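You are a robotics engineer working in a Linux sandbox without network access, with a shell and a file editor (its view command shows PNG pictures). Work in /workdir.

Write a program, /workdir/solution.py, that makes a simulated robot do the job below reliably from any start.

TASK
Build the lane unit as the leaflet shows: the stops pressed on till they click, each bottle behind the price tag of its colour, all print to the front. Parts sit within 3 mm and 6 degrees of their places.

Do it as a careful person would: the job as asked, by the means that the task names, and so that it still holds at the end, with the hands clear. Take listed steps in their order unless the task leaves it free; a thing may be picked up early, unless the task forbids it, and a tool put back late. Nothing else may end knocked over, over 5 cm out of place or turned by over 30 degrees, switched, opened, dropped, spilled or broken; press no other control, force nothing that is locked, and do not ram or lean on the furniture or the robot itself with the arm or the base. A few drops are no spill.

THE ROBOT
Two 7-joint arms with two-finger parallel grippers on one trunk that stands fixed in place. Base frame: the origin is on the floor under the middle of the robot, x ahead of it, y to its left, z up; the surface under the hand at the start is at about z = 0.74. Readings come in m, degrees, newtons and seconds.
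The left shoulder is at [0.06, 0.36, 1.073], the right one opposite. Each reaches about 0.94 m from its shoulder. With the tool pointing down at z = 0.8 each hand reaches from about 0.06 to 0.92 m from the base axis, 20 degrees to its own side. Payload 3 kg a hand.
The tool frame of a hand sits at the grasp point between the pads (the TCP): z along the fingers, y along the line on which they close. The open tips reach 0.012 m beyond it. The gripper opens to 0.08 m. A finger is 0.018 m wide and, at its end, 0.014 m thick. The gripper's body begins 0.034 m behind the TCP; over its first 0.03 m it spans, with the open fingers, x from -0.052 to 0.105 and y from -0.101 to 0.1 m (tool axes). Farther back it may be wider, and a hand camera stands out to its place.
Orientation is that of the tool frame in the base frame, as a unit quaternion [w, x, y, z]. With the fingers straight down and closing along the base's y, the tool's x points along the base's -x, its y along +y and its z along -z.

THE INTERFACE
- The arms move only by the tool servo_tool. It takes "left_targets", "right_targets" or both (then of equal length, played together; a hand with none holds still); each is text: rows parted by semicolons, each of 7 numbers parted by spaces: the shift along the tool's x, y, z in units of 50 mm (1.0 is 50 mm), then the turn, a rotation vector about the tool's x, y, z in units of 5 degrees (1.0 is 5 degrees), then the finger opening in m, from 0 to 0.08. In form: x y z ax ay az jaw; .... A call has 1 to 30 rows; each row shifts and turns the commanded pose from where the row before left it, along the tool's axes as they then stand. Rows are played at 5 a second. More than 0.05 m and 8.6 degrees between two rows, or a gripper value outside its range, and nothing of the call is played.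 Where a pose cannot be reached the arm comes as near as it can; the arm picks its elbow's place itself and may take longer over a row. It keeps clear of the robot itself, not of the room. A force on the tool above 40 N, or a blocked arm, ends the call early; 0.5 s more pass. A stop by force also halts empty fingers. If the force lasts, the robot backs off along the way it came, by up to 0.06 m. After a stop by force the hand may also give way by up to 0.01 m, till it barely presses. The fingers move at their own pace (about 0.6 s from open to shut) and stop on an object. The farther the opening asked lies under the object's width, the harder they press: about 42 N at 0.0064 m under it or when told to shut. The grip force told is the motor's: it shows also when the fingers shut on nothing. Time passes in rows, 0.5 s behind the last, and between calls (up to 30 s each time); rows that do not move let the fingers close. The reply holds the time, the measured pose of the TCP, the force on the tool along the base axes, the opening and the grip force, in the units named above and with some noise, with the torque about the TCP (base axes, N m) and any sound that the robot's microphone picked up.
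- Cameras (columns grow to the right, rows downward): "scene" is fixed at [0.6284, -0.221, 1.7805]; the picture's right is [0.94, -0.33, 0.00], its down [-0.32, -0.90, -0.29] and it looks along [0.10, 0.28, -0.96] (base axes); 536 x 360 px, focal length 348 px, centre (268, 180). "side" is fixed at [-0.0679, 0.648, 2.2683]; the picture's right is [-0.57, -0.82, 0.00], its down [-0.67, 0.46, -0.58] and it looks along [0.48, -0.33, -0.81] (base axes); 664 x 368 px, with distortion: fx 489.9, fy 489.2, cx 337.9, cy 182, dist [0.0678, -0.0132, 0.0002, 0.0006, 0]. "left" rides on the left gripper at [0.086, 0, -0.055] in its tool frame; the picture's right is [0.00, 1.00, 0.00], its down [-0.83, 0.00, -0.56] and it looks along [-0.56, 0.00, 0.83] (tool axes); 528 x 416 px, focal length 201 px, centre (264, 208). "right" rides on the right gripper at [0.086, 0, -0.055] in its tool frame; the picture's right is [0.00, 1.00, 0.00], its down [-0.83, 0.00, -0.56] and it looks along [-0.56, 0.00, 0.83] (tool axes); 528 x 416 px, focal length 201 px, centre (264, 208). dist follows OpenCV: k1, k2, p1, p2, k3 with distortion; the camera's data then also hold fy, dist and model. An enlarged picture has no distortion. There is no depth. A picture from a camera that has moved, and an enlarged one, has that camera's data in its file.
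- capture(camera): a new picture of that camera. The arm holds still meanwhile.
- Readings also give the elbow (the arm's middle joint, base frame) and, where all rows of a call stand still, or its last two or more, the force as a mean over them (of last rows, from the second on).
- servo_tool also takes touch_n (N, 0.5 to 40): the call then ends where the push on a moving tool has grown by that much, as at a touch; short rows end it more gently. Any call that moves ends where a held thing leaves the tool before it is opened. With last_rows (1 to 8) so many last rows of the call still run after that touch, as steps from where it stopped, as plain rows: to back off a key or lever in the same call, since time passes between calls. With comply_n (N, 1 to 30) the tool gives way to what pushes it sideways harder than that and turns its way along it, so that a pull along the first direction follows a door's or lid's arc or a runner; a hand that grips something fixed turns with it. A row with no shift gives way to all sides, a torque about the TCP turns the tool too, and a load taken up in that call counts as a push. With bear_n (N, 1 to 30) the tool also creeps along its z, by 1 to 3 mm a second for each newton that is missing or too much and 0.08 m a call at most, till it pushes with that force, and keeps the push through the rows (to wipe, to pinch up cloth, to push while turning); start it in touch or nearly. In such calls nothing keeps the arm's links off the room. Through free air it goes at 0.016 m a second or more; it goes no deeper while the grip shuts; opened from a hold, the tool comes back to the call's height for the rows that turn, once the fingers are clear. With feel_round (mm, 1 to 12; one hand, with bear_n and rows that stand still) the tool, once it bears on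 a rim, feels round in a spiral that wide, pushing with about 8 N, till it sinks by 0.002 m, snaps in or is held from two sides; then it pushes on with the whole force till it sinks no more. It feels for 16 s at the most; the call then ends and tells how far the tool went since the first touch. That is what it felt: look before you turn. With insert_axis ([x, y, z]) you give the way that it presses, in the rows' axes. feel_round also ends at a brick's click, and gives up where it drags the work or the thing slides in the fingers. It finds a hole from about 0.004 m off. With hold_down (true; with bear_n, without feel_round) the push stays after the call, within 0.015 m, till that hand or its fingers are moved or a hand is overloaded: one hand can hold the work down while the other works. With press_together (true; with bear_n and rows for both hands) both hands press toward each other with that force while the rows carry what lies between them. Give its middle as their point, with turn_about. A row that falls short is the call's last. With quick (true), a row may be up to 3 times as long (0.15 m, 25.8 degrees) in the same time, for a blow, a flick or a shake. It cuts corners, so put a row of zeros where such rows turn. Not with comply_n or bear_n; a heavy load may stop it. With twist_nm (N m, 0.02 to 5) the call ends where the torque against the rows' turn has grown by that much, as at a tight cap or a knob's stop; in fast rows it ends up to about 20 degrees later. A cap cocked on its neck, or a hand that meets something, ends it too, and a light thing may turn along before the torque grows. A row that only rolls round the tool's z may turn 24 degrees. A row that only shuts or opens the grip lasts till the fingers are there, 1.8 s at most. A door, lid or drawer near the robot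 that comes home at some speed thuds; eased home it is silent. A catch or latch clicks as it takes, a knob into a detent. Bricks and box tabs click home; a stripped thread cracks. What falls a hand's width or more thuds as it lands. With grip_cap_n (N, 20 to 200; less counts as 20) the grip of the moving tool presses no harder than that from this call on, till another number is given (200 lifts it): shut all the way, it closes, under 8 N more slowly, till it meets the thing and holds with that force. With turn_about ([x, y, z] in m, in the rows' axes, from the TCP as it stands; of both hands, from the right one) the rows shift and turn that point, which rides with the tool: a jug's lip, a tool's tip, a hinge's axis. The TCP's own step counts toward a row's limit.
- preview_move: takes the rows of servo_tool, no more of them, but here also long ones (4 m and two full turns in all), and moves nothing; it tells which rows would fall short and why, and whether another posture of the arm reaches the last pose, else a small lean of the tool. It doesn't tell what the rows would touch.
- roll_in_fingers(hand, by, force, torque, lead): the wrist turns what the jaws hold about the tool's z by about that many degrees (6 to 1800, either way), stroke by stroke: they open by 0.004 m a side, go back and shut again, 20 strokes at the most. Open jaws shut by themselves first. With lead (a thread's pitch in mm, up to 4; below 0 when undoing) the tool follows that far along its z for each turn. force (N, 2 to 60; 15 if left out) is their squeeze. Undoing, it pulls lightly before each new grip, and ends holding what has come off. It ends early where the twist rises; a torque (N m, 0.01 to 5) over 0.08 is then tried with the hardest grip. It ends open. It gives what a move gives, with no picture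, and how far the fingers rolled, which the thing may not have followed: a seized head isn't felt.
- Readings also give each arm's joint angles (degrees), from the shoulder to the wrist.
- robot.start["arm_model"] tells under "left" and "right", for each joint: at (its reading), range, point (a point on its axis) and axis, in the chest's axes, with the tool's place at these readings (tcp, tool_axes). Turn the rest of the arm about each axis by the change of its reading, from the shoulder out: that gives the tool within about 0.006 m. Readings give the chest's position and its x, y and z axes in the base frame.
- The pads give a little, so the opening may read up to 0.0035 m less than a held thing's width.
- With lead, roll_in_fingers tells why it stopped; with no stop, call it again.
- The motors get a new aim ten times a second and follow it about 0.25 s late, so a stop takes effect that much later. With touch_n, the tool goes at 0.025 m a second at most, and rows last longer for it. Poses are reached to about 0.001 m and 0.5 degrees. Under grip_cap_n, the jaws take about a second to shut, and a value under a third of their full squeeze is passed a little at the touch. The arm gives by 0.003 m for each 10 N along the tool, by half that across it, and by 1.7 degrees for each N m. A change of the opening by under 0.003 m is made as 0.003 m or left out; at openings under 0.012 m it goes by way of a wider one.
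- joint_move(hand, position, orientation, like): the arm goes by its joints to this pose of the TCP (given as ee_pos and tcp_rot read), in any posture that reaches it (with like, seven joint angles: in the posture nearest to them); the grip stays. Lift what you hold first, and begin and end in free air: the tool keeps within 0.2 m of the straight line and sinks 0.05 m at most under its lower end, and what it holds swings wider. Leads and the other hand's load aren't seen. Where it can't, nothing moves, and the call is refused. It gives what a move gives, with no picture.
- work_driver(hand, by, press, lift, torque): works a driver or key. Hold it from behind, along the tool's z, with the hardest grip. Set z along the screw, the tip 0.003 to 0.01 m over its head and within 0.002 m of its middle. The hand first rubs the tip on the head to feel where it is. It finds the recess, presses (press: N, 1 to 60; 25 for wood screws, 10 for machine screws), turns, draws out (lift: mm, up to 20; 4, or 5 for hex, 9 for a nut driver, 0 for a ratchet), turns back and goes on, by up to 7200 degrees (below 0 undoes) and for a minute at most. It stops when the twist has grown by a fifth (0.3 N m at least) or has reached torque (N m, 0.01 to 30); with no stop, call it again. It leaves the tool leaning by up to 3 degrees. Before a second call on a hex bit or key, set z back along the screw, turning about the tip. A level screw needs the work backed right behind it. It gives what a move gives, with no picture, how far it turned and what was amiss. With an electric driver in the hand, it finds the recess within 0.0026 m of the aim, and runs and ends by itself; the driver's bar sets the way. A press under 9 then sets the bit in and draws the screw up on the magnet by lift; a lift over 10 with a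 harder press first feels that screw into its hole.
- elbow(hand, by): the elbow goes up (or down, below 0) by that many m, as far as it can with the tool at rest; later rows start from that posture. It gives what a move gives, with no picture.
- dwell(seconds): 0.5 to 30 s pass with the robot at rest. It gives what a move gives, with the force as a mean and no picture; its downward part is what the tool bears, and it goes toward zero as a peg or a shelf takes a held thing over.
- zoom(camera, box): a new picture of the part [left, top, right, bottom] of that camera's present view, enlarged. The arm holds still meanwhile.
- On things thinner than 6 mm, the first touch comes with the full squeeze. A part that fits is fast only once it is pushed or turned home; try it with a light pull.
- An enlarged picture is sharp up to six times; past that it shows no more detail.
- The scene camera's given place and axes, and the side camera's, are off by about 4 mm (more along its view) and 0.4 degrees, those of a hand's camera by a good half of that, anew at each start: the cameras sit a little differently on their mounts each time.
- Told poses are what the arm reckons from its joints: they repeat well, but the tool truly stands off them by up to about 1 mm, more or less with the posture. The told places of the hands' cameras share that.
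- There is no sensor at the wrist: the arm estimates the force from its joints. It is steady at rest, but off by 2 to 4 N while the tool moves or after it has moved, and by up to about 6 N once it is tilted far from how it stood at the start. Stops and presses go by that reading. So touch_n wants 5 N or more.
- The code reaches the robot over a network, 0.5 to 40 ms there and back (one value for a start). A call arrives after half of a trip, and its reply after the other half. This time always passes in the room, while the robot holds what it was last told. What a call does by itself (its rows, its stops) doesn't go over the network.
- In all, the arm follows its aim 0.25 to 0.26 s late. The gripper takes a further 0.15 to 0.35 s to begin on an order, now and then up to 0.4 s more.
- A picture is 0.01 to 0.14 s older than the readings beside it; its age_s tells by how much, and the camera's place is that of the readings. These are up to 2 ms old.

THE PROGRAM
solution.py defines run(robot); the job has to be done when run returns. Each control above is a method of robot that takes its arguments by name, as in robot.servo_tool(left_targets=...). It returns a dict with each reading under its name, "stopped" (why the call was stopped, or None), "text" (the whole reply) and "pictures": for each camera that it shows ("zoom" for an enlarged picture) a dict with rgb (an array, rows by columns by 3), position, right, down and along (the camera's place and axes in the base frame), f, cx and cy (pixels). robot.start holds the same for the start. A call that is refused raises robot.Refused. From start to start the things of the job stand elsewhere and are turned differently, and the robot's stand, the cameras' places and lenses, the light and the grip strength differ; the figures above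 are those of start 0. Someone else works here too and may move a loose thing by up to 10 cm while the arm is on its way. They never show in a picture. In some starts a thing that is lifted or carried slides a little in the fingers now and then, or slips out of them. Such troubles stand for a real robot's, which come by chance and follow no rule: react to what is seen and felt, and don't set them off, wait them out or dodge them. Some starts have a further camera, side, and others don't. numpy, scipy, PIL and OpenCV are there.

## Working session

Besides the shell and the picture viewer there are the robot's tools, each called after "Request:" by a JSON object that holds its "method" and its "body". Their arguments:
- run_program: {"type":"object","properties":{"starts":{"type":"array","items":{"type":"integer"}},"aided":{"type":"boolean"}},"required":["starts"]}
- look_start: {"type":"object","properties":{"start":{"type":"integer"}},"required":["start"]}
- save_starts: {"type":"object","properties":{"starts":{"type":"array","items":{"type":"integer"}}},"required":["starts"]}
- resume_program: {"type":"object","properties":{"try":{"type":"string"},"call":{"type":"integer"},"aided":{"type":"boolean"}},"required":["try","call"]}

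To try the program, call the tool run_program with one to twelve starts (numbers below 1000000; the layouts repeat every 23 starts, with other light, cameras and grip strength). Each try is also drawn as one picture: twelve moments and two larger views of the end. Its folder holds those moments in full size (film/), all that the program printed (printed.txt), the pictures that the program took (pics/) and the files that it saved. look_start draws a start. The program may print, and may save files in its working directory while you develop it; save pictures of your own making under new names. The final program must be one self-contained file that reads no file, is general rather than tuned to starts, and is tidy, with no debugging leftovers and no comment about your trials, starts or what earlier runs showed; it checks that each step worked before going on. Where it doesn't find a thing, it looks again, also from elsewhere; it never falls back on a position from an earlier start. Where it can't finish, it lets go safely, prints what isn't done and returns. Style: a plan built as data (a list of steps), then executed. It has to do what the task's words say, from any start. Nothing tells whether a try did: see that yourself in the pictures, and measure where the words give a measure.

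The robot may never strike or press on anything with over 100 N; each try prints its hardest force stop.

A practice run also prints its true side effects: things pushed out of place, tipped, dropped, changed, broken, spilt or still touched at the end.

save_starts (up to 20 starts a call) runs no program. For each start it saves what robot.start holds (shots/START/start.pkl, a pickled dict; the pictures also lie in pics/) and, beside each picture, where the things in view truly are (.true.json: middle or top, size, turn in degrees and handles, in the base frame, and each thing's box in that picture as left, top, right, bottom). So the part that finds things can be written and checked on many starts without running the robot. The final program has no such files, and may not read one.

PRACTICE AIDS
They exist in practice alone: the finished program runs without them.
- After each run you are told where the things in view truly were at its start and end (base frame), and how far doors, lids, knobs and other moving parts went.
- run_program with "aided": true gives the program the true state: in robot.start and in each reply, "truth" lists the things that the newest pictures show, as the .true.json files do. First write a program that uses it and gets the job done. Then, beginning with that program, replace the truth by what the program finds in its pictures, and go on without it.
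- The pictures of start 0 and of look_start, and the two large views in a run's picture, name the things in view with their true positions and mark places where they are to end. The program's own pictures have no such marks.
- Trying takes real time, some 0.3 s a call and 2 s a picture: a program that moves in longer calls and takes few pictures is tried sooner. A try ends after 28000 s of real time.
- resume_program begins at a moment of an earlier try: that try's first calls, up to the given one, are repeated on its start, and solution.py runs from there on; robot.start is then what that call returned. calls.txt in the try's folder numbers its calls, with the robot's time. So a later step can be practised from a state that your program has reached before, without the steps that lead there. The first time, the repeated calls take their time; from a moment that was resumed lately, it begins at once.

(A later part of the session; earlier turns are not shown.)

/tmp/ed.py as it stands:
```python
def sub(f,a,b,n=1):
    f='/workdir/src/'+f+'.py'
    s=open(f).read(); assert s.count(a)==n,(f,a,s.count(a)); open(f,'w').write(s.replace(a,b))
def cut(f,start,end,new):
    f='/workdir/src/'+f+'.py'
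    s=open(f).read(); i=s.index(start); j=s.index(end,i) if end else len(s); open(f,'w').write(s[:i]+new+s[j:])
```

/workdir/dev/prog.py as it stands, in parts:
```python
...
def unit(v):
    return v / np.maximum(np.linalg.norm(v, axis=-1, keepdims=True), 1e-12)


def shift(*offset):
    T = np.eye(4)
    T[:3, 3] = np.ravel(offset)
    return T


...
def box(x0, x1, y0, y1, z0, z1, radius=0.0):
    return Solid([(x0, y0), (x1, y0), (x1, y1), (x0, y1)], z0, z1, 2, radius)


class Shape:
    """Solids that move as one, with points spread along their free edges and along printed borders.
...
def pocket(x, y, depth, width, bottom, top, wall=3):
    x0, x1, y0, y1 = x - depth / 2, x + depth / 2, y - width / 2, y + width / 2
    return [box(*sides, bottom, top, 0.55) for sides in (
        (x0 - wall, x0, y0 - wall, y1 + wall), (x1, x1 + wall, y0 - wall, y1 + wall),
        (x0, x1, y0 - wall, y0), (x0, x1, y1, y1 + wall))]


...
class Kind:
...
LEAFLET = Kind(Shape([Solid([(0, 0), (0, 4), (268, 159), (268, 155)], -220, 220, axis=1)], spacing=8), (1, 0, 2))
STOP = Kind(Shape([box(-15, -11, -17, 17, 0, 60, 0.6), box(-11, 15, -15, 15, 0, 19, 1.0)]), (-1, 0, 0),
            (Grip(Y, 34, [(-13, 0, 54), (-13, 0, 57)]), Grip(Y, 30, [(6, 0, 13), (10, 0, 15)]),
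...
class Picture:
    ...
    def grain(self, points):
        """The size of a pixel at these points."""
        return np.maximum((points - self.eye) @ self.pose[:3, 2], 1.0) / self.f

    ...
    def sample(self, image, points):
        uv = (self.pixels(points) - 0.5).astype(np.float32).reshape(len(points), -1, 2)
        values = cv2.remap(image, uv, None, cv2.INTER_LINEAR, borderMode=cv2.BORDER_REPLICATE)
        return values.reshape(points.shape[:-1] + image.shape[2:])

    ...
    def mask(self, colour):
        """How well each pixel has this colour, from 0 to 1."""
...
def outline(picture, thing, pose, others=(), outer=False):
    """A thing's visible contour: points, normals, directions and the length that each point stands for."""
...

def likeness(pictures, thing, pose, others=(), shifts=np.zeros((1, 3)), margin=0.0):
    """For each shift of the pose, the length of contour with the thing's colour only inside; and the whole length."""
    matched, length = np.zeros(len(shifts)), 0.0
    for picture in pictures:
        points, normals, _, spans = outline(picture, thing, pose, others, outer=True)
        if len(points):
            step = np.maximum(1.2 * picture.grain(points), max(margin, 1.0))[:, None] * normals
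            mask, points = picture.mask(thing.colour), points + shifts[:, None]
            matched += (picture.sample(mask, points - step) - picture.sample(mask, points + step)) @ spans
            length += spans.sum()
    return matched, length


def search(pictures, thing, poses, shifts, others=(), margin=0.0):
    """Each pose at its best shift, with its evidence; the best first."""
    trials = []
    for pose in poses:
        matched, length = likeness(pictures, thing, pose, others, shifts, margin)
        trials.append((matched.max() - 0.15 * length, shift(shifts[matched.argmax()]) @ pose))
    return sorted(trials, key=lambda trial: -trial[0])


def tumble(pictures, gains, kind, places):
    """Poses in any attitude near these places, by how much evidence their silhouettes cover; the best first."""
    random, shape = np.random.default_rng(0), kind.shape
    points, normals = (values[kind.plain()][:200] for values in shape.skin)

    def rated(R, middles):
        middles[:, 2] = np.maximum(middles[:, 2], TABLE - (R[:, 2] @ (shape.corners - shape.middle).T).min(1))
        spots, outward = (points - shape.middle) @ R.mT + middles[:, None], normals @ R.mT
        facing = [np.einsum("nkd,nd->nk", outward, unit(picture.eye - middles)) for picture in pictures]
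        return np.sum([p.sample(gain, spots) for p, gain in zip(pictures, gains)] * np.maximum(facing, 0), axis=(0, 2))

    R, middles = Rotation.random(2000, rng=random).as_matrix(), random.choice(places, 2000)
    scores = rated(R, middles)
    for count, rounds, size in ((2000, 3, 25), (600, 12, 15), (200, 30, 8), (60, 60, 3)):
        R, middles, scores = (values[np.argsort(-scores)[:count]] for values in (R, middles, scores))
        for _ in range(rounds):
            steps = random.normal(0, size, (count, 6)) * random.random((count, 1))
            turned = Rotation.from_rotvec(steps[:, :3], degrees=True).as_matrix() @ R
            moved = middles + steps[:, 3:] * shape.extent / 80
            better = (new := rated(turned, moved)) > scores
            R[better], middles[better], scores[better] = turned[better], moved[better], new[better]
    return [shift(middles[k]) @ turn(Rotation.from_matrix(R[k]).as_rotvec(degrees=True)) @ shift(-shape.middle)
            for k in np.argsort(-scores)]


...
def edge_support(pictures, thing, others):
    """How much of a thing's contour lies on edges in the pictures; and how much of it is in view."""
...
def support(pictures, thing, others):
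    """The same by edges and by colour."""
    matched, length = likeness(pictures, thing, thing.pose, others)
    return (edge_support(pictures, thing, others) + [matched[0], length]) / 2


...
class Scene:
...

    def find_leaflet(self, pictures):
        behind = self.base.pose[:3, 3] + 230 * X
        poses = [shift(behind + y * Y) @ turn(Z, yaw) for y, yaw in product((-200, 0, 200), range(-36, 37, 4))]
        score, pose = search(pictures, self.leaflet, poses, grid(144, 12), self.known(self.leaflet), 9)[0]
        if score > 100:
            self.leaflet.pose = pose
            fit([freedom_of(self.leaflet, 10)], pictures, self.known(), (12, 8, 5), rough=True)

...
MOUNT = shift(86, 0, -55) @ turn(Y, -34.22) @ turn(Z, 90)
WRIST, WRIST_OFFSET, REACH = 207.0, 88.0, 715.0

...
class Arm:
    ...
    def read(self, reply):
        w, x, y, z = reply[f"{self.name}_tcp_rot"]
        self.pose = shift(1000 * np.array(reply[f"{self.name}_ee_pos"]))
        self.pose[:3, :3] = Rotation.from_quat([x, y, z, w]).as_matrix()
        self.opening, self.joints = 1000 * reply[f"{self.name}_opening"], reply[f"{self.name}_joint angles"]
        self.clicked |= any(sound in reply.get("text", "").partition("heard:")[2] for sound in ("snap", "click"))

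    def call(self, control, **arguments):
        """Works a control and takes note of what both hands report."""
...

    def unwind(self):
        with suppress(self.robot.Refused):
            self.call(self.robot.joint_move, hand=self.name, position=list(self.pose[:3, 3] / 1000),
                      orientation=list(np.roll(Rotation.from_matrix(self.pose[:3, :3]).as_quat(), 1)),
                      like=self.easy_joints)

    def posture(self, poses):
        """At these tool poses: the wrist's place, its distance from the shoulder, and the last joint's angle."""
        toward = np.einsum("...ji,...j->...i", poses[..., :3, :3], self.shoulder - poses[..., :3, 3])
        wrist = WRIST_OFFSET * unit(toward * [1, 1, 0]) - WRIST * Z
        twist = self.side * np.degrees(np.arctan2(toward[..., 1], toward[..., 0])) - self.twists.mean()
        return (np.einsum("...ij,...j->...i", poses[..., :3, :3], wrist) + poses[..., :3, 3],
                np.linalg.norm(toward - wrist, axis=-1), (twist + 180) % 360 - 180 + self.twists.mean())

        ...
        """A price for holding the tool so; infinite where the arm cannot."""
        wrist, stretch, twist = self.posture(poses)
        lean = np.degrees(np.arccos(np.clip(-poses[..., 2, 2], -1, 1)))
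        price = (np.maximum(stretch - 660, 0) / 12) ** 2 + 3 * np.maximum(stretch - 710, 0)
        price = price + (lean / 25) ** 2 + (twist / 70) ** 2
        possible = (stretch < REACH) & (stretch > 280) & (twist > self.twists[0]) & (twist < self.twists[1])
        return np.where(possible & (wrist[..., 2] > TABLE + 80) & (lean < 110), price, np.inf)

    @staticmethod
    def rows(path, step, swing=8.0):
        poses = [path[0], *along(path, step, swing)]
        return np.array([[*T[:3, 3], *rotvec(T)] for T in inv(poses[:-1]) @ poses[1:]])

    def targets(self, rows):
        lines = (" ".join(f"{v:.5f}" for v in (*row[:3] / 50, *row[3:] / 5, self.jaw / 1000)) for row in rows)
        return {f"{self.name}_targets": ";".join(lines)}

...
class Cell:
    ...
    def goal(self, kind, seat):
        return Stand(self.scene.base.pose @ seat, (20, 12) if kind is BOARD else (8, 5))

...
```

View /workdir/runs/023_start21/film.png

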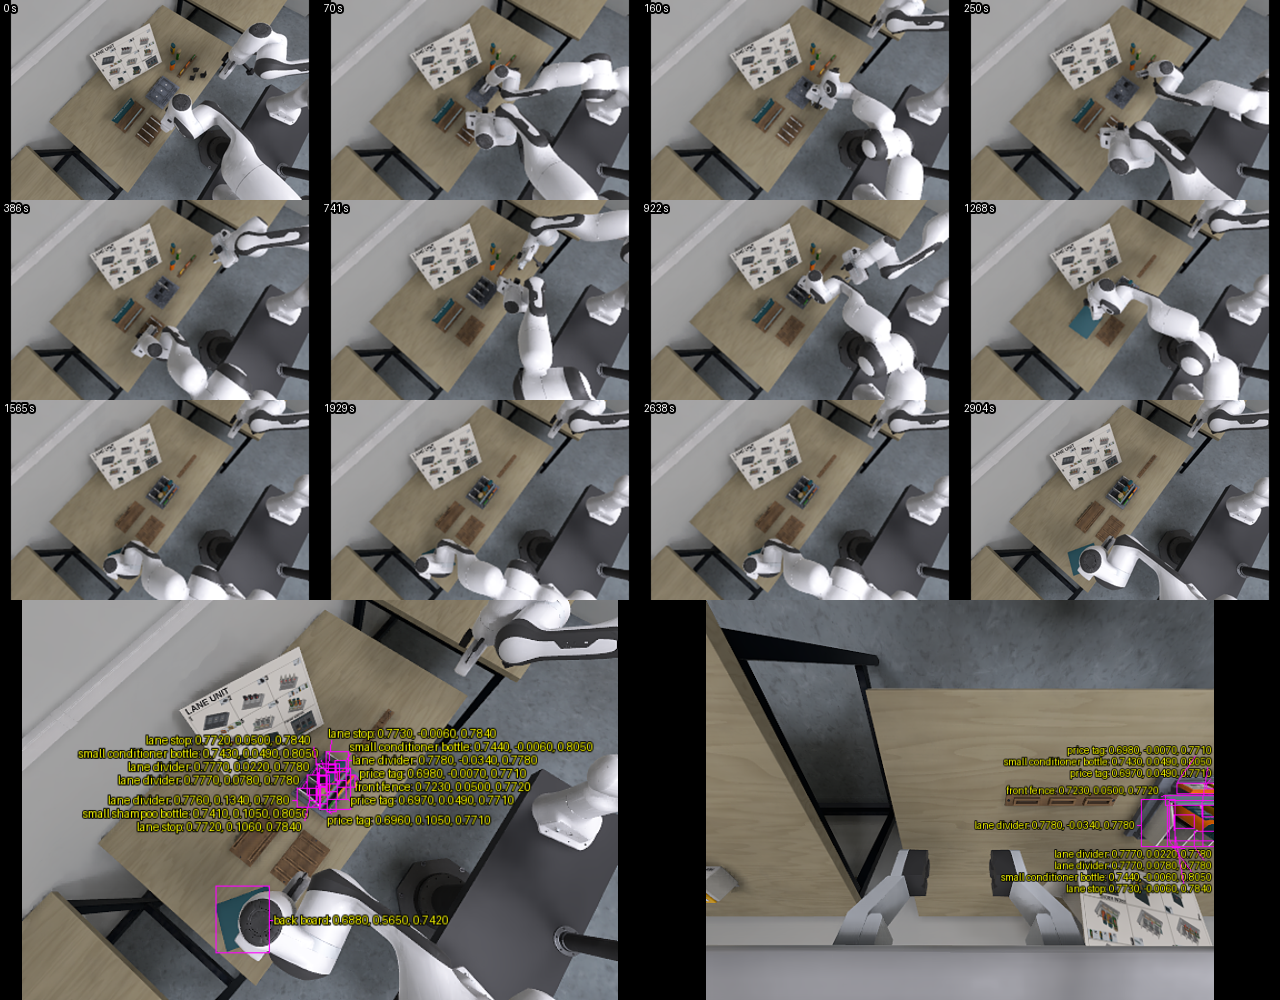

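```bash
cd /workdir; (OMP_NUM_THREADS=1 python3 dev/plan_test.py 0 1 2 4 6 9 12 17 > /tmp/plans_before.txt &) ; sleep 1; python3 - <<'E'
exec(open('/tmp/ed.py').read())
# vision
cut('c_vision','def likeness(','def tumble(','''def likeness(pictures, thing, pose, others=(), shifts=np.zeros((1, 3)), margin=0.0):
    """For each shift of the pose, the length of contour with the thing's colour only inside, and not on both sides."""
    matched, length = np.zeros((2, len(shifts)))
    for picture in pictures:
        points, normals, _, spans = outline(picture, thing, pose, others, outer=True)
        if len(points):
            step = np.maximum(1.2 * picture.grain(points), max(margin, 1.0))[:, None] * normals
            inside, outside = (picture.sample(picture.mask(thing.colour), points + shifts[:, None] + side * step)
                               for side in (-1, 1))
            matched += (inside - outside) @ spans
            length += (1 - np.minimum(inside, outside)) @ spans
    return np.array([matched, length])


def search(pictures, thing, poses, shifts, others=(), margin=0.0):
    """Each pose at its best shift, with its evidence; the best first."""
    trials = []
    for pose in poses:
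        evidence = (1, -0.15) @ likeness(pictures, thing, pose, others, shifts, margin)
        trials.append((evidence.max(), shift(shifts[evidence.argmax()]) @ pose))
    return sorted(trials, key=lambda trial: -trial[0])


''')
sub('c_vision','''    matched, length = likeness(pictures, thing, thing.pose, others)
    return (edge_support(pictures, thing, others) + [matched[0], length]) / 2''','''    return (edge_support(pictures, thing, others) + likeness(pictures, thing, thing.pose, others)[:, 0]) / 2''')
sub('b_parts','''STOP = Kind(Shape([box(-15, -11, -17, 17, 0, 60, 0.6), box(-11, 15, -15, 15, 0, 19, 1.0)]), (-1, 0, 0),''','''STOP = Kind(Shape([box(-15, -11, -17, 17, 0, 60, 0.6), box(-11, 15, -15, 15, 9, 19, 1.0),
                   *pocket(2, 0, 11, 15, 0, 9, 7.5)]), (-1, 0, 0),''')
# arm
sub('e_arm','WRIST, WRIST_OFFSET, REACH = 207.0, 88.0, 715.0','WRIST, WRIST_OFFSET, UPPER_ARM, FOREARM, REACH = 207.0, 88.0, 327.0, 393.0, 715.0')
cut('e_arm','    def unwind(self):','    @staticmethod','''    def swing(self, goal):
        """Goes to a pose by the joints, into an easy posture."""
        with suppress(self.robot.Refused):
            self.call(self.robot.joint_move, hand=self.name, position=list(goal[:3, 3] / 1000), like=self.easy_joints,
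                      orientation=list(np.roll(Rotation.from_matrix(goal[:3, :3]).as_quat(), 1)))

    def wrist(self, poses):
        """Where the wrist is at these tool poses."""
        axis, inward = poses[..., :3, 2], self.shoulder - poses[..., :3, 3]
        return poses[..., :3, 3] - WRIST * axis + WRIST_OFFSET * unit(np.cross(np.cross(axis, inward), axis))

    def stretch(self, poses):
        return np.linalg.norm(self.wrist(poses) - self.shoulder, axis=-1)

    def wrist_angles(self, poses):
        """The last three joints' angles at these tool poses, with the elbow up."""
        ahead, stretch = unit(self.wrist(poses) - self.shoulder), self.stretch(poses)[..., None]
        dip = np.arccos(np.clip((FOREARM ** 2 + stretch ** 2 - UPPER_ARM ** 2) / (2 * FOREARM * stretch), -1, 1))
        aside = unit(np.cross(Z, ahead))
        forearm = np.cos(dip) * ahead + np.sin(dip) * np.cross(aside, ahead)
        along_x, along_y, along_z = np.einsum("...ji,...j->i...", poses[..., :3, :3], -forearm)
        roll = np.arctan2(*(np.sum(poses[..., :3, 2] * way, axis=-1) for way in (aside, np.cross(aside, forearm))))
        twist = self.side * np.degrees(np.arctan2(along_y, along_x)) - self.twists.mean()
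        return np.degrees(roll), np.degrees(np.arccos(-along_z)), (twist + 180) % 360 - 180 + self.twists.mean()

    def strain(self, poses):
        """A price for holding the tool so; infinite where the arm cannot."""
        (roll, bend, twist), stretch = self.wrist_angles(poses), self.stretch(poses)
        lean = np.degrees(np.arccos(np.clip(-poses[..., 2, 2], -1, 1)))
        price = (np.maximum(stretch - 660, 0) / 12) ** 2 + 3 * np.maximum(stretch - 710, 0) + (lean / 25) ** 2
        price += (np.maximum(np.abs(roll) - 70, 0) / 20) ** 2 + (np.maximum(30 - bend, 0) / 6) ** 2 + (twist / 70) ** 2
        possible = (stretch < REACH) & (stretch > 280) & (twist > self.twists[0]) & (twist < self.twists[1])
        return np.where(possible & (lean < 110), price, np.inf)

''')
# scene
sub('d_scene','''    def find_leaflet(self, pictures):''','''    def over_table(self, points):
        """Which points are above the table or too near its edge to be surely beside it."""
        outward = unit((np.roll(self.top, -1, axis=0) - self.top) @ [[0, -1], [1, 0]])
        return (points[..., :2] @ outward.T - np.sum(self.top * outward, axis=1)).max(axis=-1) < 14

    def find_leaflet(self, pictures):''')
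E
grep -n "posture" src/*.py dev/*.py | cut -c1-170
```

```text
src/e_arm.py:67:        """Goes to a pose by the joints, into an easy posture."""
src/f_plan.py:209:            spread += move.arm.side * move.arm.posture(tools)[0][:, 1] / 2
src/f_plan.py:283:        return poses[np.argmax(arm.posture(poses)[1] < REACH)]
src/f_plan.py:287:        wrist = arm.posture(pose)[0]
src/f_plan.py:303:            twist = np.interp(part, (0, 1), [arm.posture(end)[2] for end in (start, goal)])
src/f_plan.py:339:            return (arm.posture(pose)[1] < REACH + 4
dev/hooks.py:81:    g=m.grasp.pose; q=lambda S:'-' if S is None else f"lean{np.degrees(np.arccos(min(1,-S.tool(g)[2,2]))):.0f} r{m.arm.posture(S.tool(g))[1]:.0f} q{m.arm.
dev/plan_test.py:29:    g=m.grasp.pose; q=lambda S:'-' if S is None else f"lean{np.degrees(np.arccos(min(1,-S.tool(g)[2,2]))):.0f} r{m.arm.posture(S.tool(g))[1]:.0f} q{m.
dev/prog.py:992:    def posture(self, poses):
dev/prog.py:1002:        wrist, stretch, twist = self.posture(poses)
dev/prog.py:1309:            spread += move.arm.side * move.arm.posture(tools)[0][:, 1] / 2
dev/prog.py:1383:        return poses[np.argmax(arm.posture(poses)[1] < REACH)]
dev/prog.py:1387:        wrist = arm.posture(pose)[0]
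dev/prog.py:1403:            twist = np.interp(part, (0, 1), [arm.posture(end)[2] for end in (start, goal)])
dev/prog.py:1439:            return (arm.posture(pose)[1] < REACH + 4
```

```bash
cd /workdir && wc -l src/* && cat src/a_geom.py src/b_parts.py
```

```text
   202 src/a_geom.py
   202 src/b_parts.py
   274 src/c_vision.py
   248 src/d_scene.py
   191 src/e_arm.py
   373 src/f_plan.py
   419 src/g_cell.py
    74 src/h_steps.py
  1983 total
import heapq
from collections import Counter
from contextlib import suppress
from dataclasses import dataclass, field, replace
from functools import cached_property, lru_cache
from itertools import islice, product

import cv2
import numpy as np
from scipy.spatial.transform import Rotation

# Lengths are in mm and angles in degrees; poses are 4 x 4 matrices in the robot's base frame.
X, Y, Z = np.eye(3)


# ---------------------------------------------------------------- poses

def unit(v):
    return v / np.maximum(np.linalg.norm(v, axis=-1, keepdims=True), 1e-12)


def shift(*offset):
    T = np.eye(4)
    T[:3, 3] = np.ravel(offset)
    return T


def raised(pose, height):
    return shift(0, 0, height) @ pose


def turn(axis, degrees=1.0):
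    T = np.eye(4)
    T[:3, :3] = Rotation.from_rotvec(np.asarray(axis, float) * degrees, degrees=True).as_matrix()
    return T


def turn_about(point, rotvec):
    return shift(point) @ turn(rotvec) @ shift(-np.asarray(point, float))


def inv(T):
    return np.linalg.inv(T)


def apply(T, points):
    return np.asarray(points, float) @ T[:3, :3].T + T[:3, 3]


def rotvec(T):
    return Rotation.from_matrix(T[:3, :3]).as_rotvec(degrees=True)


def angle(A, B):
    return np.linalg.norm(rotvec(inv(A) @ B))


def distance(A, B):
    return np.linalg.norm(A[:3, 3] - B[:3, 3])


def between(A, B, part):
    return shift(part * (B[:3, 3] - A[:3, 3])) @ A @ turn(rotvec(inv(A) @ B), part)


def along(path, step, swing):
    """The poses of a path after the first, with so many between them that no step is longer or turns further."""
    poses = []
    for start, goal in zip(path, path[1:]):
        count = int(max(distance(start, goal) / step, angle(start, goal) / swing)) + 1
        poses += [between(start, goal, (k + 1) / count) for k in range(count)]
    return poses


def levelled(T):
    """The same pose turned the least way that makes one of its axes upright."""
    axis = T[:3, np.abs(T[2, :3]).argmax()]
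    tilt = np.cross(axis * np.sign(axis[2]), Z)
    return turn_about(T[:3, 3], unit(tilt) * np.degrees(np.arcsin(np.linalg.norm(tilt)))) @ T


def distinct(poses, count):
    """The first few poses that differ clearly from one another."""
    kept = []
    for pose in poses:
        if all(angle(pose, other) > 25 or distance(pose, other) > 15 for other in kept):
            kept.append(pose)
        if len(kept) == count:
            break
    return kept


# ---------------------------------------------------------------- shapes

class Solid:
    """A convex outline drawn out along one axis, with its edges rounded."""

    def __init__(self, outline, low, high, axis=2, radius=0.0, smooth=False):
        a, b, c = np.roll(np.eye(3), -axis - 1, axis=0)
        ring = np.array([u * a + v * b for u, v in outline])
        sides = np.cross(unit(np.roll(ring, -1, axis=0) - ring), c)
        if np.sum(sides * (ring - ring.mean(0))) < 0:
            sides = -sides
        self.corners = np.vstack([ring + low * c, ring + high * c])
        self.normals = np.vstack([sides, -c, c])
        self.offsets = (self.corners @ self.normals.T).max(0)
        self.edges, self.triangles = [], []
        for i, (p, q) in enumerate(zip(ring, np.roll(ring, -1, axis=0))):
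            p0, q0, m0, p1, q1, m1 = (point + level * c for level in (low, high) for point in (p, q, ring.mean(0)))
            self.edges += [(p0, q0, sides[i], -c, radius), (p1, q1, sides[i], c, radius),
                           (p0, p1, sides[i], sides[i - 1], 0.0 if smooth else radius)]
            self.triangles += [(p0, q0, q1, sides[i]), (p0, q1, p1, sides[i]), (p0, q0, m0, -c), (p1, q1, m1, c)]


def box(x0, x1, y0, y1, z0, z1, radius=0.0):
    return Solid([(x0, y0), (x1, y0), (x1, y1), (x0, y1)], z0, z1, 2, radius)


class Shape:
    """Solids that move as one, with points spread along their free edges and along printed borders.

    A border is given by its ends, the normal of its face and the direction in which the body's colour ends.
    """

    def __init__(self, solids, borders=(), spacing=3.0):
        self.solids = solids
        self.normals = np.vstack([s.normals for s in solids])
        self.offsets = np.concatenate([s.offsets for s in solids])
        self.first = np.cumsum([0] + [len(s.offsets) for s in solids[:-1]])
        self.corners = np.vstack([s.corners for s in solids])
        self.low, self.high = self.corners.min(0), self.corners.max(0)
        self.middle = (self.low + self.high) / 2
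        self.extent = np.linalg.norm(self.high - self.middle)
        lines = [(*edge, k, False) for k, solid in enumerate(solids) for edge in solid.edges]
        rows = []
        for p, q, na, nb, radius, owner, printed in lines + [(*border, 0.0, 0, True) for border in borders]:
            length = np.linalg.norm(q - p)
            count = max(1, round(length / spacing))
            for t in (np.arange(count) + 0.5) / count:
                rows.append([*(p + t * (q - p)), *(q - p) / length, *na, *nb, radius, length / count, owner, printed])
        rows = np.array(rows)
        self.wire = rows[:, :3]
        gaps = self.gaps(self.wire)
        gaps[np.arange(len(rows)), rows[:, 14].astype(int)] = np.inf
        rows = rows[(gaps.min(1) > 0.3) | (rows[:, 15] > 0)]
        self.points, self.tangents, self.face_a, self.face_b = np.split(rows[:, :12], 4, axis=1)
        self.radius, self.span = rows[:, 12], rows[:, 13]
        self.owner, self.printed = rows[:, 14].astype(int), rows[:, 15] > 0

    @cached_property
    def skin(self):
        """Points strewn over the surface, and their normals."""
        triangles, random = np.vstack([s.triangles for s in self.solids]), np.random.default_rng(0)
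        areas = np.linalg.norm(np.cross(triangles[:, 1] - triangles[:, 0], triangles[:, 2] - triangles[:, 0]), axis=1)
        triangles = random.choice(triangles, 1500, p=areas / areas.sum())
        points = np.einsum("nk,nkd->nd", random.dirichlet([1, 1, 1], len(triangles)), triangles[:, :3])
        free = self.gaps(points + 0.5 * triangles[:, 3]).min(1) > 0
        return points[free], triangles[free, 3]

    def gaps(self, points):
        """How far each point lies outside each solid (below 0: inside)."""
        return np.maximum.reduceat(points @ self.normals.T - self.offsets, self.first, axis=1)

    def hides(self, eye, points, grow=0.0):
        """Which solids the sight lines from the eye to the points pass through."""
        start = self.normals @ eye - self.offsets - grow
        rate = (points - eye) @ self.normals.T
        rate[np.abs(rate) < 1e-9] = 1e-9
        t = -start / rate
        enter = np.maximum.reduceat(np.where(rate < 0, t, 0.0), self.first, axis=1)
        leave = np.minimum.reduceat(np.where(rate > 0, t, 1.0), self.first, axis=1)
        return np.maximum(enter, 0.0) < np.minimum(leave, 1.0)

    def nearest(self, points, limit):
        """The least gap between the shape and any of the points, if it is under the limit."""
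        points = points[np.all((points > self.low - limit) & (points < self.high + limit), axis=1)]
        return min(limit, self.gaps(points).min()) if len(points) else limit

    def contour(self, eye):
        """The visible silhouettes and borders: indices, points and outward normals."""
        a, b, radius = self.face_a, self.face_b, self.radius[:, None]
        core = self.points - radius * (a + b) / (1 + np.sum(a * b, axis=1, keepdims=True))
        sight = unit(core - eye)
        slant_a, slant_b = np.sum(a * sight, axis=1), np.sum(b * sight, axis=1)
        index = np.flatnonzero(np.where(self.printed, slant_a < -0.25, slant_a * slant_b < 0))
        normals = unit(np.cross(self.tangents[index], sight[index]))
        normals *= np.sign(np.sum(normals * (a * ~self.printed[:, None] + b)[index], axis=1, keepdims=True))
        points = core[index] + radius[index] * normals
        hidden = self.hides(eye, points + 0.3 * a[index] * self.printed[index, None])
        hidden[np.arange(len(index)), self.owner[index]] = False
        free = ~hidden.any(axis=1)
        return index[free], points[free], normals[free]


def clearance(shape, pose, obstacles, limit=20.0):
    """The least gap between a shape and the obstacles, if it is under the limit."""
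    for other, at in obstacles:
        T = inv(at) @ pose
        corners = apply(T, shape.corners)
        if np.all(corners.min(0) < other.high + limit) and np.all(corners.max(0) > other.low - limit):
            limit = shape.nearest(apply(inv(T), other.wire), other.nearest(apply(T, shape.wire), limit))
    return limit


# ---------------------------------------------------------------- the kit
# Each part has its origin in the middle of its foot; x points to its back, y to its left.

TABLE = 740.0
FLOOR = 14.0                 # of the base, over the table
RACK_FLOOR = 6.0
LANES = {"left": 56.0, "middle": 0.0, "right": -56.0}
SLOTS = {"left": 84.0, "middle left": 28.0, "middle right": -28.0, "right": -84.0}


def pocket(x, y, depth, width, bottom, top, wall=3):
    x0, x1, y0, y1 = x - depth / 2, x + depth / 2, y - width / 2, y + width / 2
    return [box(*sides, bottom, top, 0.55) for sides in (
        (x0 - wall, x0, y0 - wall, y1 + wall), (x1, x1 + wall, y0 - wall, y1 + wall),
        (x0, x1, y0 - wall, y0), (x0, x1, y1, y1 + wall))]


def base_shape():
    solids = [box(-70, 70, -95, 95, 0, 1.1), box(-79, 79, -105, 105, 1.1, FLOOR, 1.0),
              *pocket(-41, 0, 5, 181, FLOOR, 24), *pocket(67.5, 0, 5, 181, FLOOR, 30)]
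    for y in LANES.values():
        solids += [*pocket(-67, y, 8, 45, FLOOR, 22), box(5.6, 15.6, y - 5, y + 5, FLOOR, 22.5, 1.7)]
    for y, side in product(SLOTS.values(), (-4, 4)):
        solids.append(box(-35.5, 62, y + side - 1.5, y + side + 1.5, FLOOR, 24, 0.55))
    return Shape(solids, spacing=5)


def label_borders(front, low, high):
    """The borders of a label that runs along these points of a front face, from right to left."""
    pieces = [(p, q, unit(np.cross(Z, q - p))) for p, q in zip(front, front[1:])]
    borders = [(p + z * Z, q + z * Z, face, inward) for p, q, face in pieces for z, inward in ((low, Z), (high, -Z))]
    for end, inner, face in (pieces[0], (pieces[-1][1], pieces[-1][0], pieces[-1][2])):
        borders.append((end + low * Z, end + high * Z, face, unit(inner - end)))
    return borders


def bottle_shape():
    turns = (np.arange(24) + 0.5) * np.pi / 12
    ring = np.stack([np.cos(turns), np.sin(turns)], axis=1)
    oval = ring / np.sum(np.abs(ring) ** 2.8, axis=1, keepdims=True) ** (1 / 2.8) * [13, 19]
    body, cap = Solid(oval, 0, 82, radius=2.5, smooth=True), Solid(0.99 * oval, 82, 102, radius=2.5, smooth=True)
    front = [np.array([-13 * (1 - abs(y / 19) ** 2.8) ** (1 / 2.8), y, 0]) for y in np.linspace(-15, 15, 7)]
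    neck = [(p, q, side, Z) for p, q, side, _, _ in body.edges[1::3]]
    return Shape([body, cap], label_borders(front, 23.6, 73.8) + neck)


@dataclass
class Grip:
    axis: np.ndarray         # along which the jaws close
    width: float
    points: list             # the best first
    depth: float = 0.0       # how far beyond the TCP the points lie
    spare: bool = False      # only for a part that has fallen


@dataclass(eq=False)
class Kind:
    shape: Shape
    contrast: tuple = (0, 0, 0)      # how it differs from its surroundings in lightness, red and blue
    grips: tuple = ()
    rests: tuple = ()        # turns from upright in which it may also come
    twins: tuple = ()        # axes of the half turns that leave its outline as it is
    rack: float = 0.0        # depth of the holder in which it comes
    rim: float = 0.0         # height of the walls that it passes on the way into its place
    play: tuple = (3, 0.15, 3, 0.3, 4, 0.3)      # how far it may be off between the pads, in the tool's axes
    label: tuple = (0, 0, 0)         # half width, bottom and top of the print on its front
    cap: float = np.inf      # the height above which it has another colour

    def plain(self, turned=np.eye(4)):
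        """Which points of the skin, turned so, have the part's own colour."""
        (points, normals), (half, low, high) = self.shape.skin, self.label
        _, y, z = apply(turned, points).T
        return (z < self.cap) & ~((normals @ turned[0, :3] < -0.5) & (np.abs(y) < half) & (z > low) & (z < high))

    @cached_property
    def holder(self):
        x, y, _ = self.shape.high
        floor = box(-x - 14, x + 14, -y - 22, y + 22, -RACK_FLOOR, 0)
        return Kind(Shape([floor, *pocket(0, 0, 2 * x + 1, 2 * y + 1, 0, self.rack, 4)], spacing=5))


BASE = Kind(base_shape(), (1, 0, 3))
LEAFLET = Kind(Shape([Solid([(0, 0), (0, 4), (268, 159), (268, 155)], -220, 220, axis=1)], spacing=8), (1, 0, 2))
STOP = Kind(Shape([box(-15, -11, -17, 17, 0, 60, 0.6), box(-11, 15, -15, 15, 9, 19, 1.0),
                   *pocket(2, 0, 11, 15, 0, 9, 7.5)]), (-1, 0, 0),
            (Grip(Y, 34, [(-13, 0, 54), (-13, 0, 57)]), Grip(Y, 30, [(6, 0, 13), (10, 0, 15)]),
             *(Grip(Y, 34, [(-13, 0, z) for z in (44, 33, 22, 10)], depth, True) for depth in (0, 7)),
             Grip(X, 30, [(0, y, 11) for y in (0, 6, -6)], spare=True), Grip(X, 4, [(-13, 0, 50)], spare=True),
             Grip(Z, 60, [(-13, 0, 30)], 4, True)),
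            rests=(turn(Y, -90),), rim=8.5, play=(3, 0.3, 3, 1, 4, 3))
DIVIDER = Kind(Shape([Solid([(0, -48), (0, 48), (48, 48), (48, -14), (22, -48)], -2, 2, axis=1, radius=0.5)]),
               (1, 0, 2),
               (Grip(Y, 4, [(x, 0, z) for x in (0, 12, 24, 36) for z in (38, 43)] + [(-29, 0, 28), (-33, 0, 26)]),
                Grip(Y, 4, [(38, 0, 24), (-36, 0, 12), (0, 0, 10), (36, 0, 10)], spare=True),
                *(Grip(Z, 48, [(x, 0, 24) for x in (16, 36, -4)], depth, True) for depth in (7, 11.5))),
               rack=10, rim=16)
TAG = Kind(Shape([box(-3.5, 3.5, -22, 22, 0, 34, 1.0)],
                 label_borders(np.outer([-19.6, 19.6], Y) - 3.5 * X, 10.4, 30.4)), (0, 0, 0),
           (Grip(X, 7, [(0, 0, 26), (0, 0, 29), (0, 0, 32)]), Grip(Y, 44, [(0, 0, 24), (0, 0, 28)]),
            Grip(X, 7, [(0, 0, 7), (0, 14, 17), (0, -14, 17)], spare=True), Grip(Z, 34, [(0, 0, 17)], 10, True),
            *(Grip(Y, 44, [(0, 0, 17)], depth, True) for depth in (10, 14))),
           twins=(X, Y, Z), rack=8, rim=8, play=(3, 0.2, 3, 0.5, 4, 1), label=(19, 10.5, 30))
FENCE = Kind(Shape([box(-2, 2, -90, 90, 0, 36, 0.5)]), (1, -2, 2),
             (Grip(X, 4, [(0, 0, 28), (0, 0, 31), (0, 0, 34), (0, -79, 31), (0, 79, 31)]),
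              Grip(X, 4, [(0, y, z) for y in (40, -40, 78, -78) for z in (27, 10)], spare=True),
              *(Grip(Z, 36, [(0, y, 18) for y in (45, -45, 0, 75, -75)], depth, True) for depth in (7, 11.5))),
             twins=(X, Y, Z), rack=12, rim=10)
BOARD = Kind(Shape([box(-2, 2, -90, 90, 0, 150, 0.5)], spacing=5), (0, -1, 0),
             (Grip(X, 4, [(0, y, 136) for y in (0, 20, -20, 40, -40, 60, -60, 76, -76)]),
              Grip(X, 4, [(0, y, z) for y in (76, -76) for z in (100, 60, 14)] + [(0, 0, 14)], spare=True)),
             twins=(X, Y, Z), rack=24, rim=16, label=(76, 126, 142))
BOTTLE = Kind(bottle_shape(), (0, 0, 0),
              tuple(Grip(axis, width, [(0, 0, z) for z in heights], depth, spare)
                    for axis, width in ((Y, 38), (X, 26))
                    for heights, depth, spare in (([90], 0, False), ([93], 7.5, False), ([93], 12.5, True),
                                                  ([70, 50, 30, 12], 4, True), ([70, 50, 30, 12], 9, True))),
              twins=(X, Y, Z), rim=60, play=(3, 0.5, 3, 2, 4, 6), label=(13, 25, 72), cap=82)

# Bounds on log lightness, log red/green and log blue/green, each against the table top.
COLOURS = {
    "table": ((-0.7, 0.6), (-0.1, 0.1), (-0.2, 0.07)),
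    "slate": ((-1.0, 0.45), (-0.24, 0.02), (0.15, 0.8)),
    "black": ((-9.0, -0.5), (-0.4, 0.1), (0.02, 0.8)),
    "white": ((-0.2, 9.0), (-0.15, 0.08), (0.06, 0.35)),
    "pale blue": ((-0.7, 9.0), (-0.55, -0.15), (0.08, 0.7)),
    "teal": ((-9.0, 0.3), (-9.0, -0.45), (-0.15, 9.0)),
    "green": ((-9.0, 0.5), (-9.0, -0.28), (-9.0, -0.28)),
    "yellow": ((-3.0, 9.0), (-0.08, 0.38), (-9.0, -0.48)),
    "orange": ((-3.0, 9.0), (0.36, 9.0), (-9.0, -0.3)),
}


@dataclass(eq=False)
class Thing:
    kind: Kind
    colour: str
    pose: np.ndarray = None      # None while it is not known where it is
    was: np.ndarray = None       # its last pose before it was lost
    seat: np.ndarray = None      # its pose on the base, once it is built in
    sunk: float = 0.0            # how much of its foot a rack hides
    faced: bool = False          # whether it is known which way round its print is

    @property
    def shape(self):
        return self.kind.shape

    @property
    def middle(self):
        return apply(self.pose, self.shape.middle)

    @property
    def corners(self):
        return apply(self.pose, self.shape.corners)

    @property
    def loose(self):
        return bool(self.kind.grips) and self.seat is None and not self.sunk

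    @property
    def resting(self):
        """Whether it stands in its rack or lies flat on the table."""
        height = self.corners[:, 2].min() - TABLE
        return angle(self.pose, levelled(self.pose)) < 0.5 and min(abs(height), abs(height - RACK_FLOOR)) < 0.5

    def lose(self):
        self.was = self.was if self.pose is None else self.pose
        self.pose, self.seat, self.sunk, self.faced = None, None, 0.0, False


def bodies(things):
    return [(thing.shape, thing.pose) for thing in things]


# ---------------------------------------------------------------- the hand, in the tool frame

@lru_cache(maxsize=None)
def hand_shape(opening):
    solids = [Solid([(-34, -18), (-34, 18), (-60, 22), (-60, -22)], -101, 101, axis=1),
              Solid([(-60, -22), (-60, 22), (-90, 32), (-110, 32), (-110, -32), (-90, -32)], -101, 101, axis=1),
              box(-52, -22, -22, 22, -86, -42), box(76, 108, -15, 15, -82, -47),
              Solid([(-100, 22), (-80, 22), (-62, 80), (-82, 90)], -10, 10, axis=1),
              Solid([(48 * np.cos(a), 48 * np.sin(a)) for a in np.arange(8) * np.pi / 4], -270, -110)]
    for side in (-1, 1):
        for outline, half in (([(0, 12), (14, 12), (15, -6), (0, -6)], 9),
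                              ([(0, -6), (15, -6), (26, -24), (26, -34), (0, -34)], 10.5)):
            solids.append(Solid([(side * (opening / 2 + y), z) for y, z in outline], -half, half, axis=0))
    return Shape(solids, spacing=4)


def finger_lines(opening):
    """Points on the edges of pads and palm, with their directions and the side that is lighter."""
    lines = [(np.array([17, -40, -35.04]), np.array([17, 40, -35.04]), 0 * Z, 16)]
    for side, (start, end, light) in product((-1, 1), (
            ((8.96, 9.49, -4), (8.96, 9.49, 8), Y), ((7.5, 3, 11.02), (7.5, 8.5, 11.02), Z),
            ((-8.75, 1.5, -5.23), (-8.75, 6.5, -5.23), -Z), ((-7, 8.02, -5.8), (7, 8.05, -5.8), Y))):
        mirror = np.array([1, side, 1])
        lines.append(((start + opening / 2 * Y) * mirror, (end + opening / 2 * Y) * mirror, light * mirror, 8))
    rows = [[*point, *unit(end - start), *light]
            for start, end, light, count in lines for point in np.linspace(start, end, count)]
    return np.split(np.array(rows), 3, axis=1)
```

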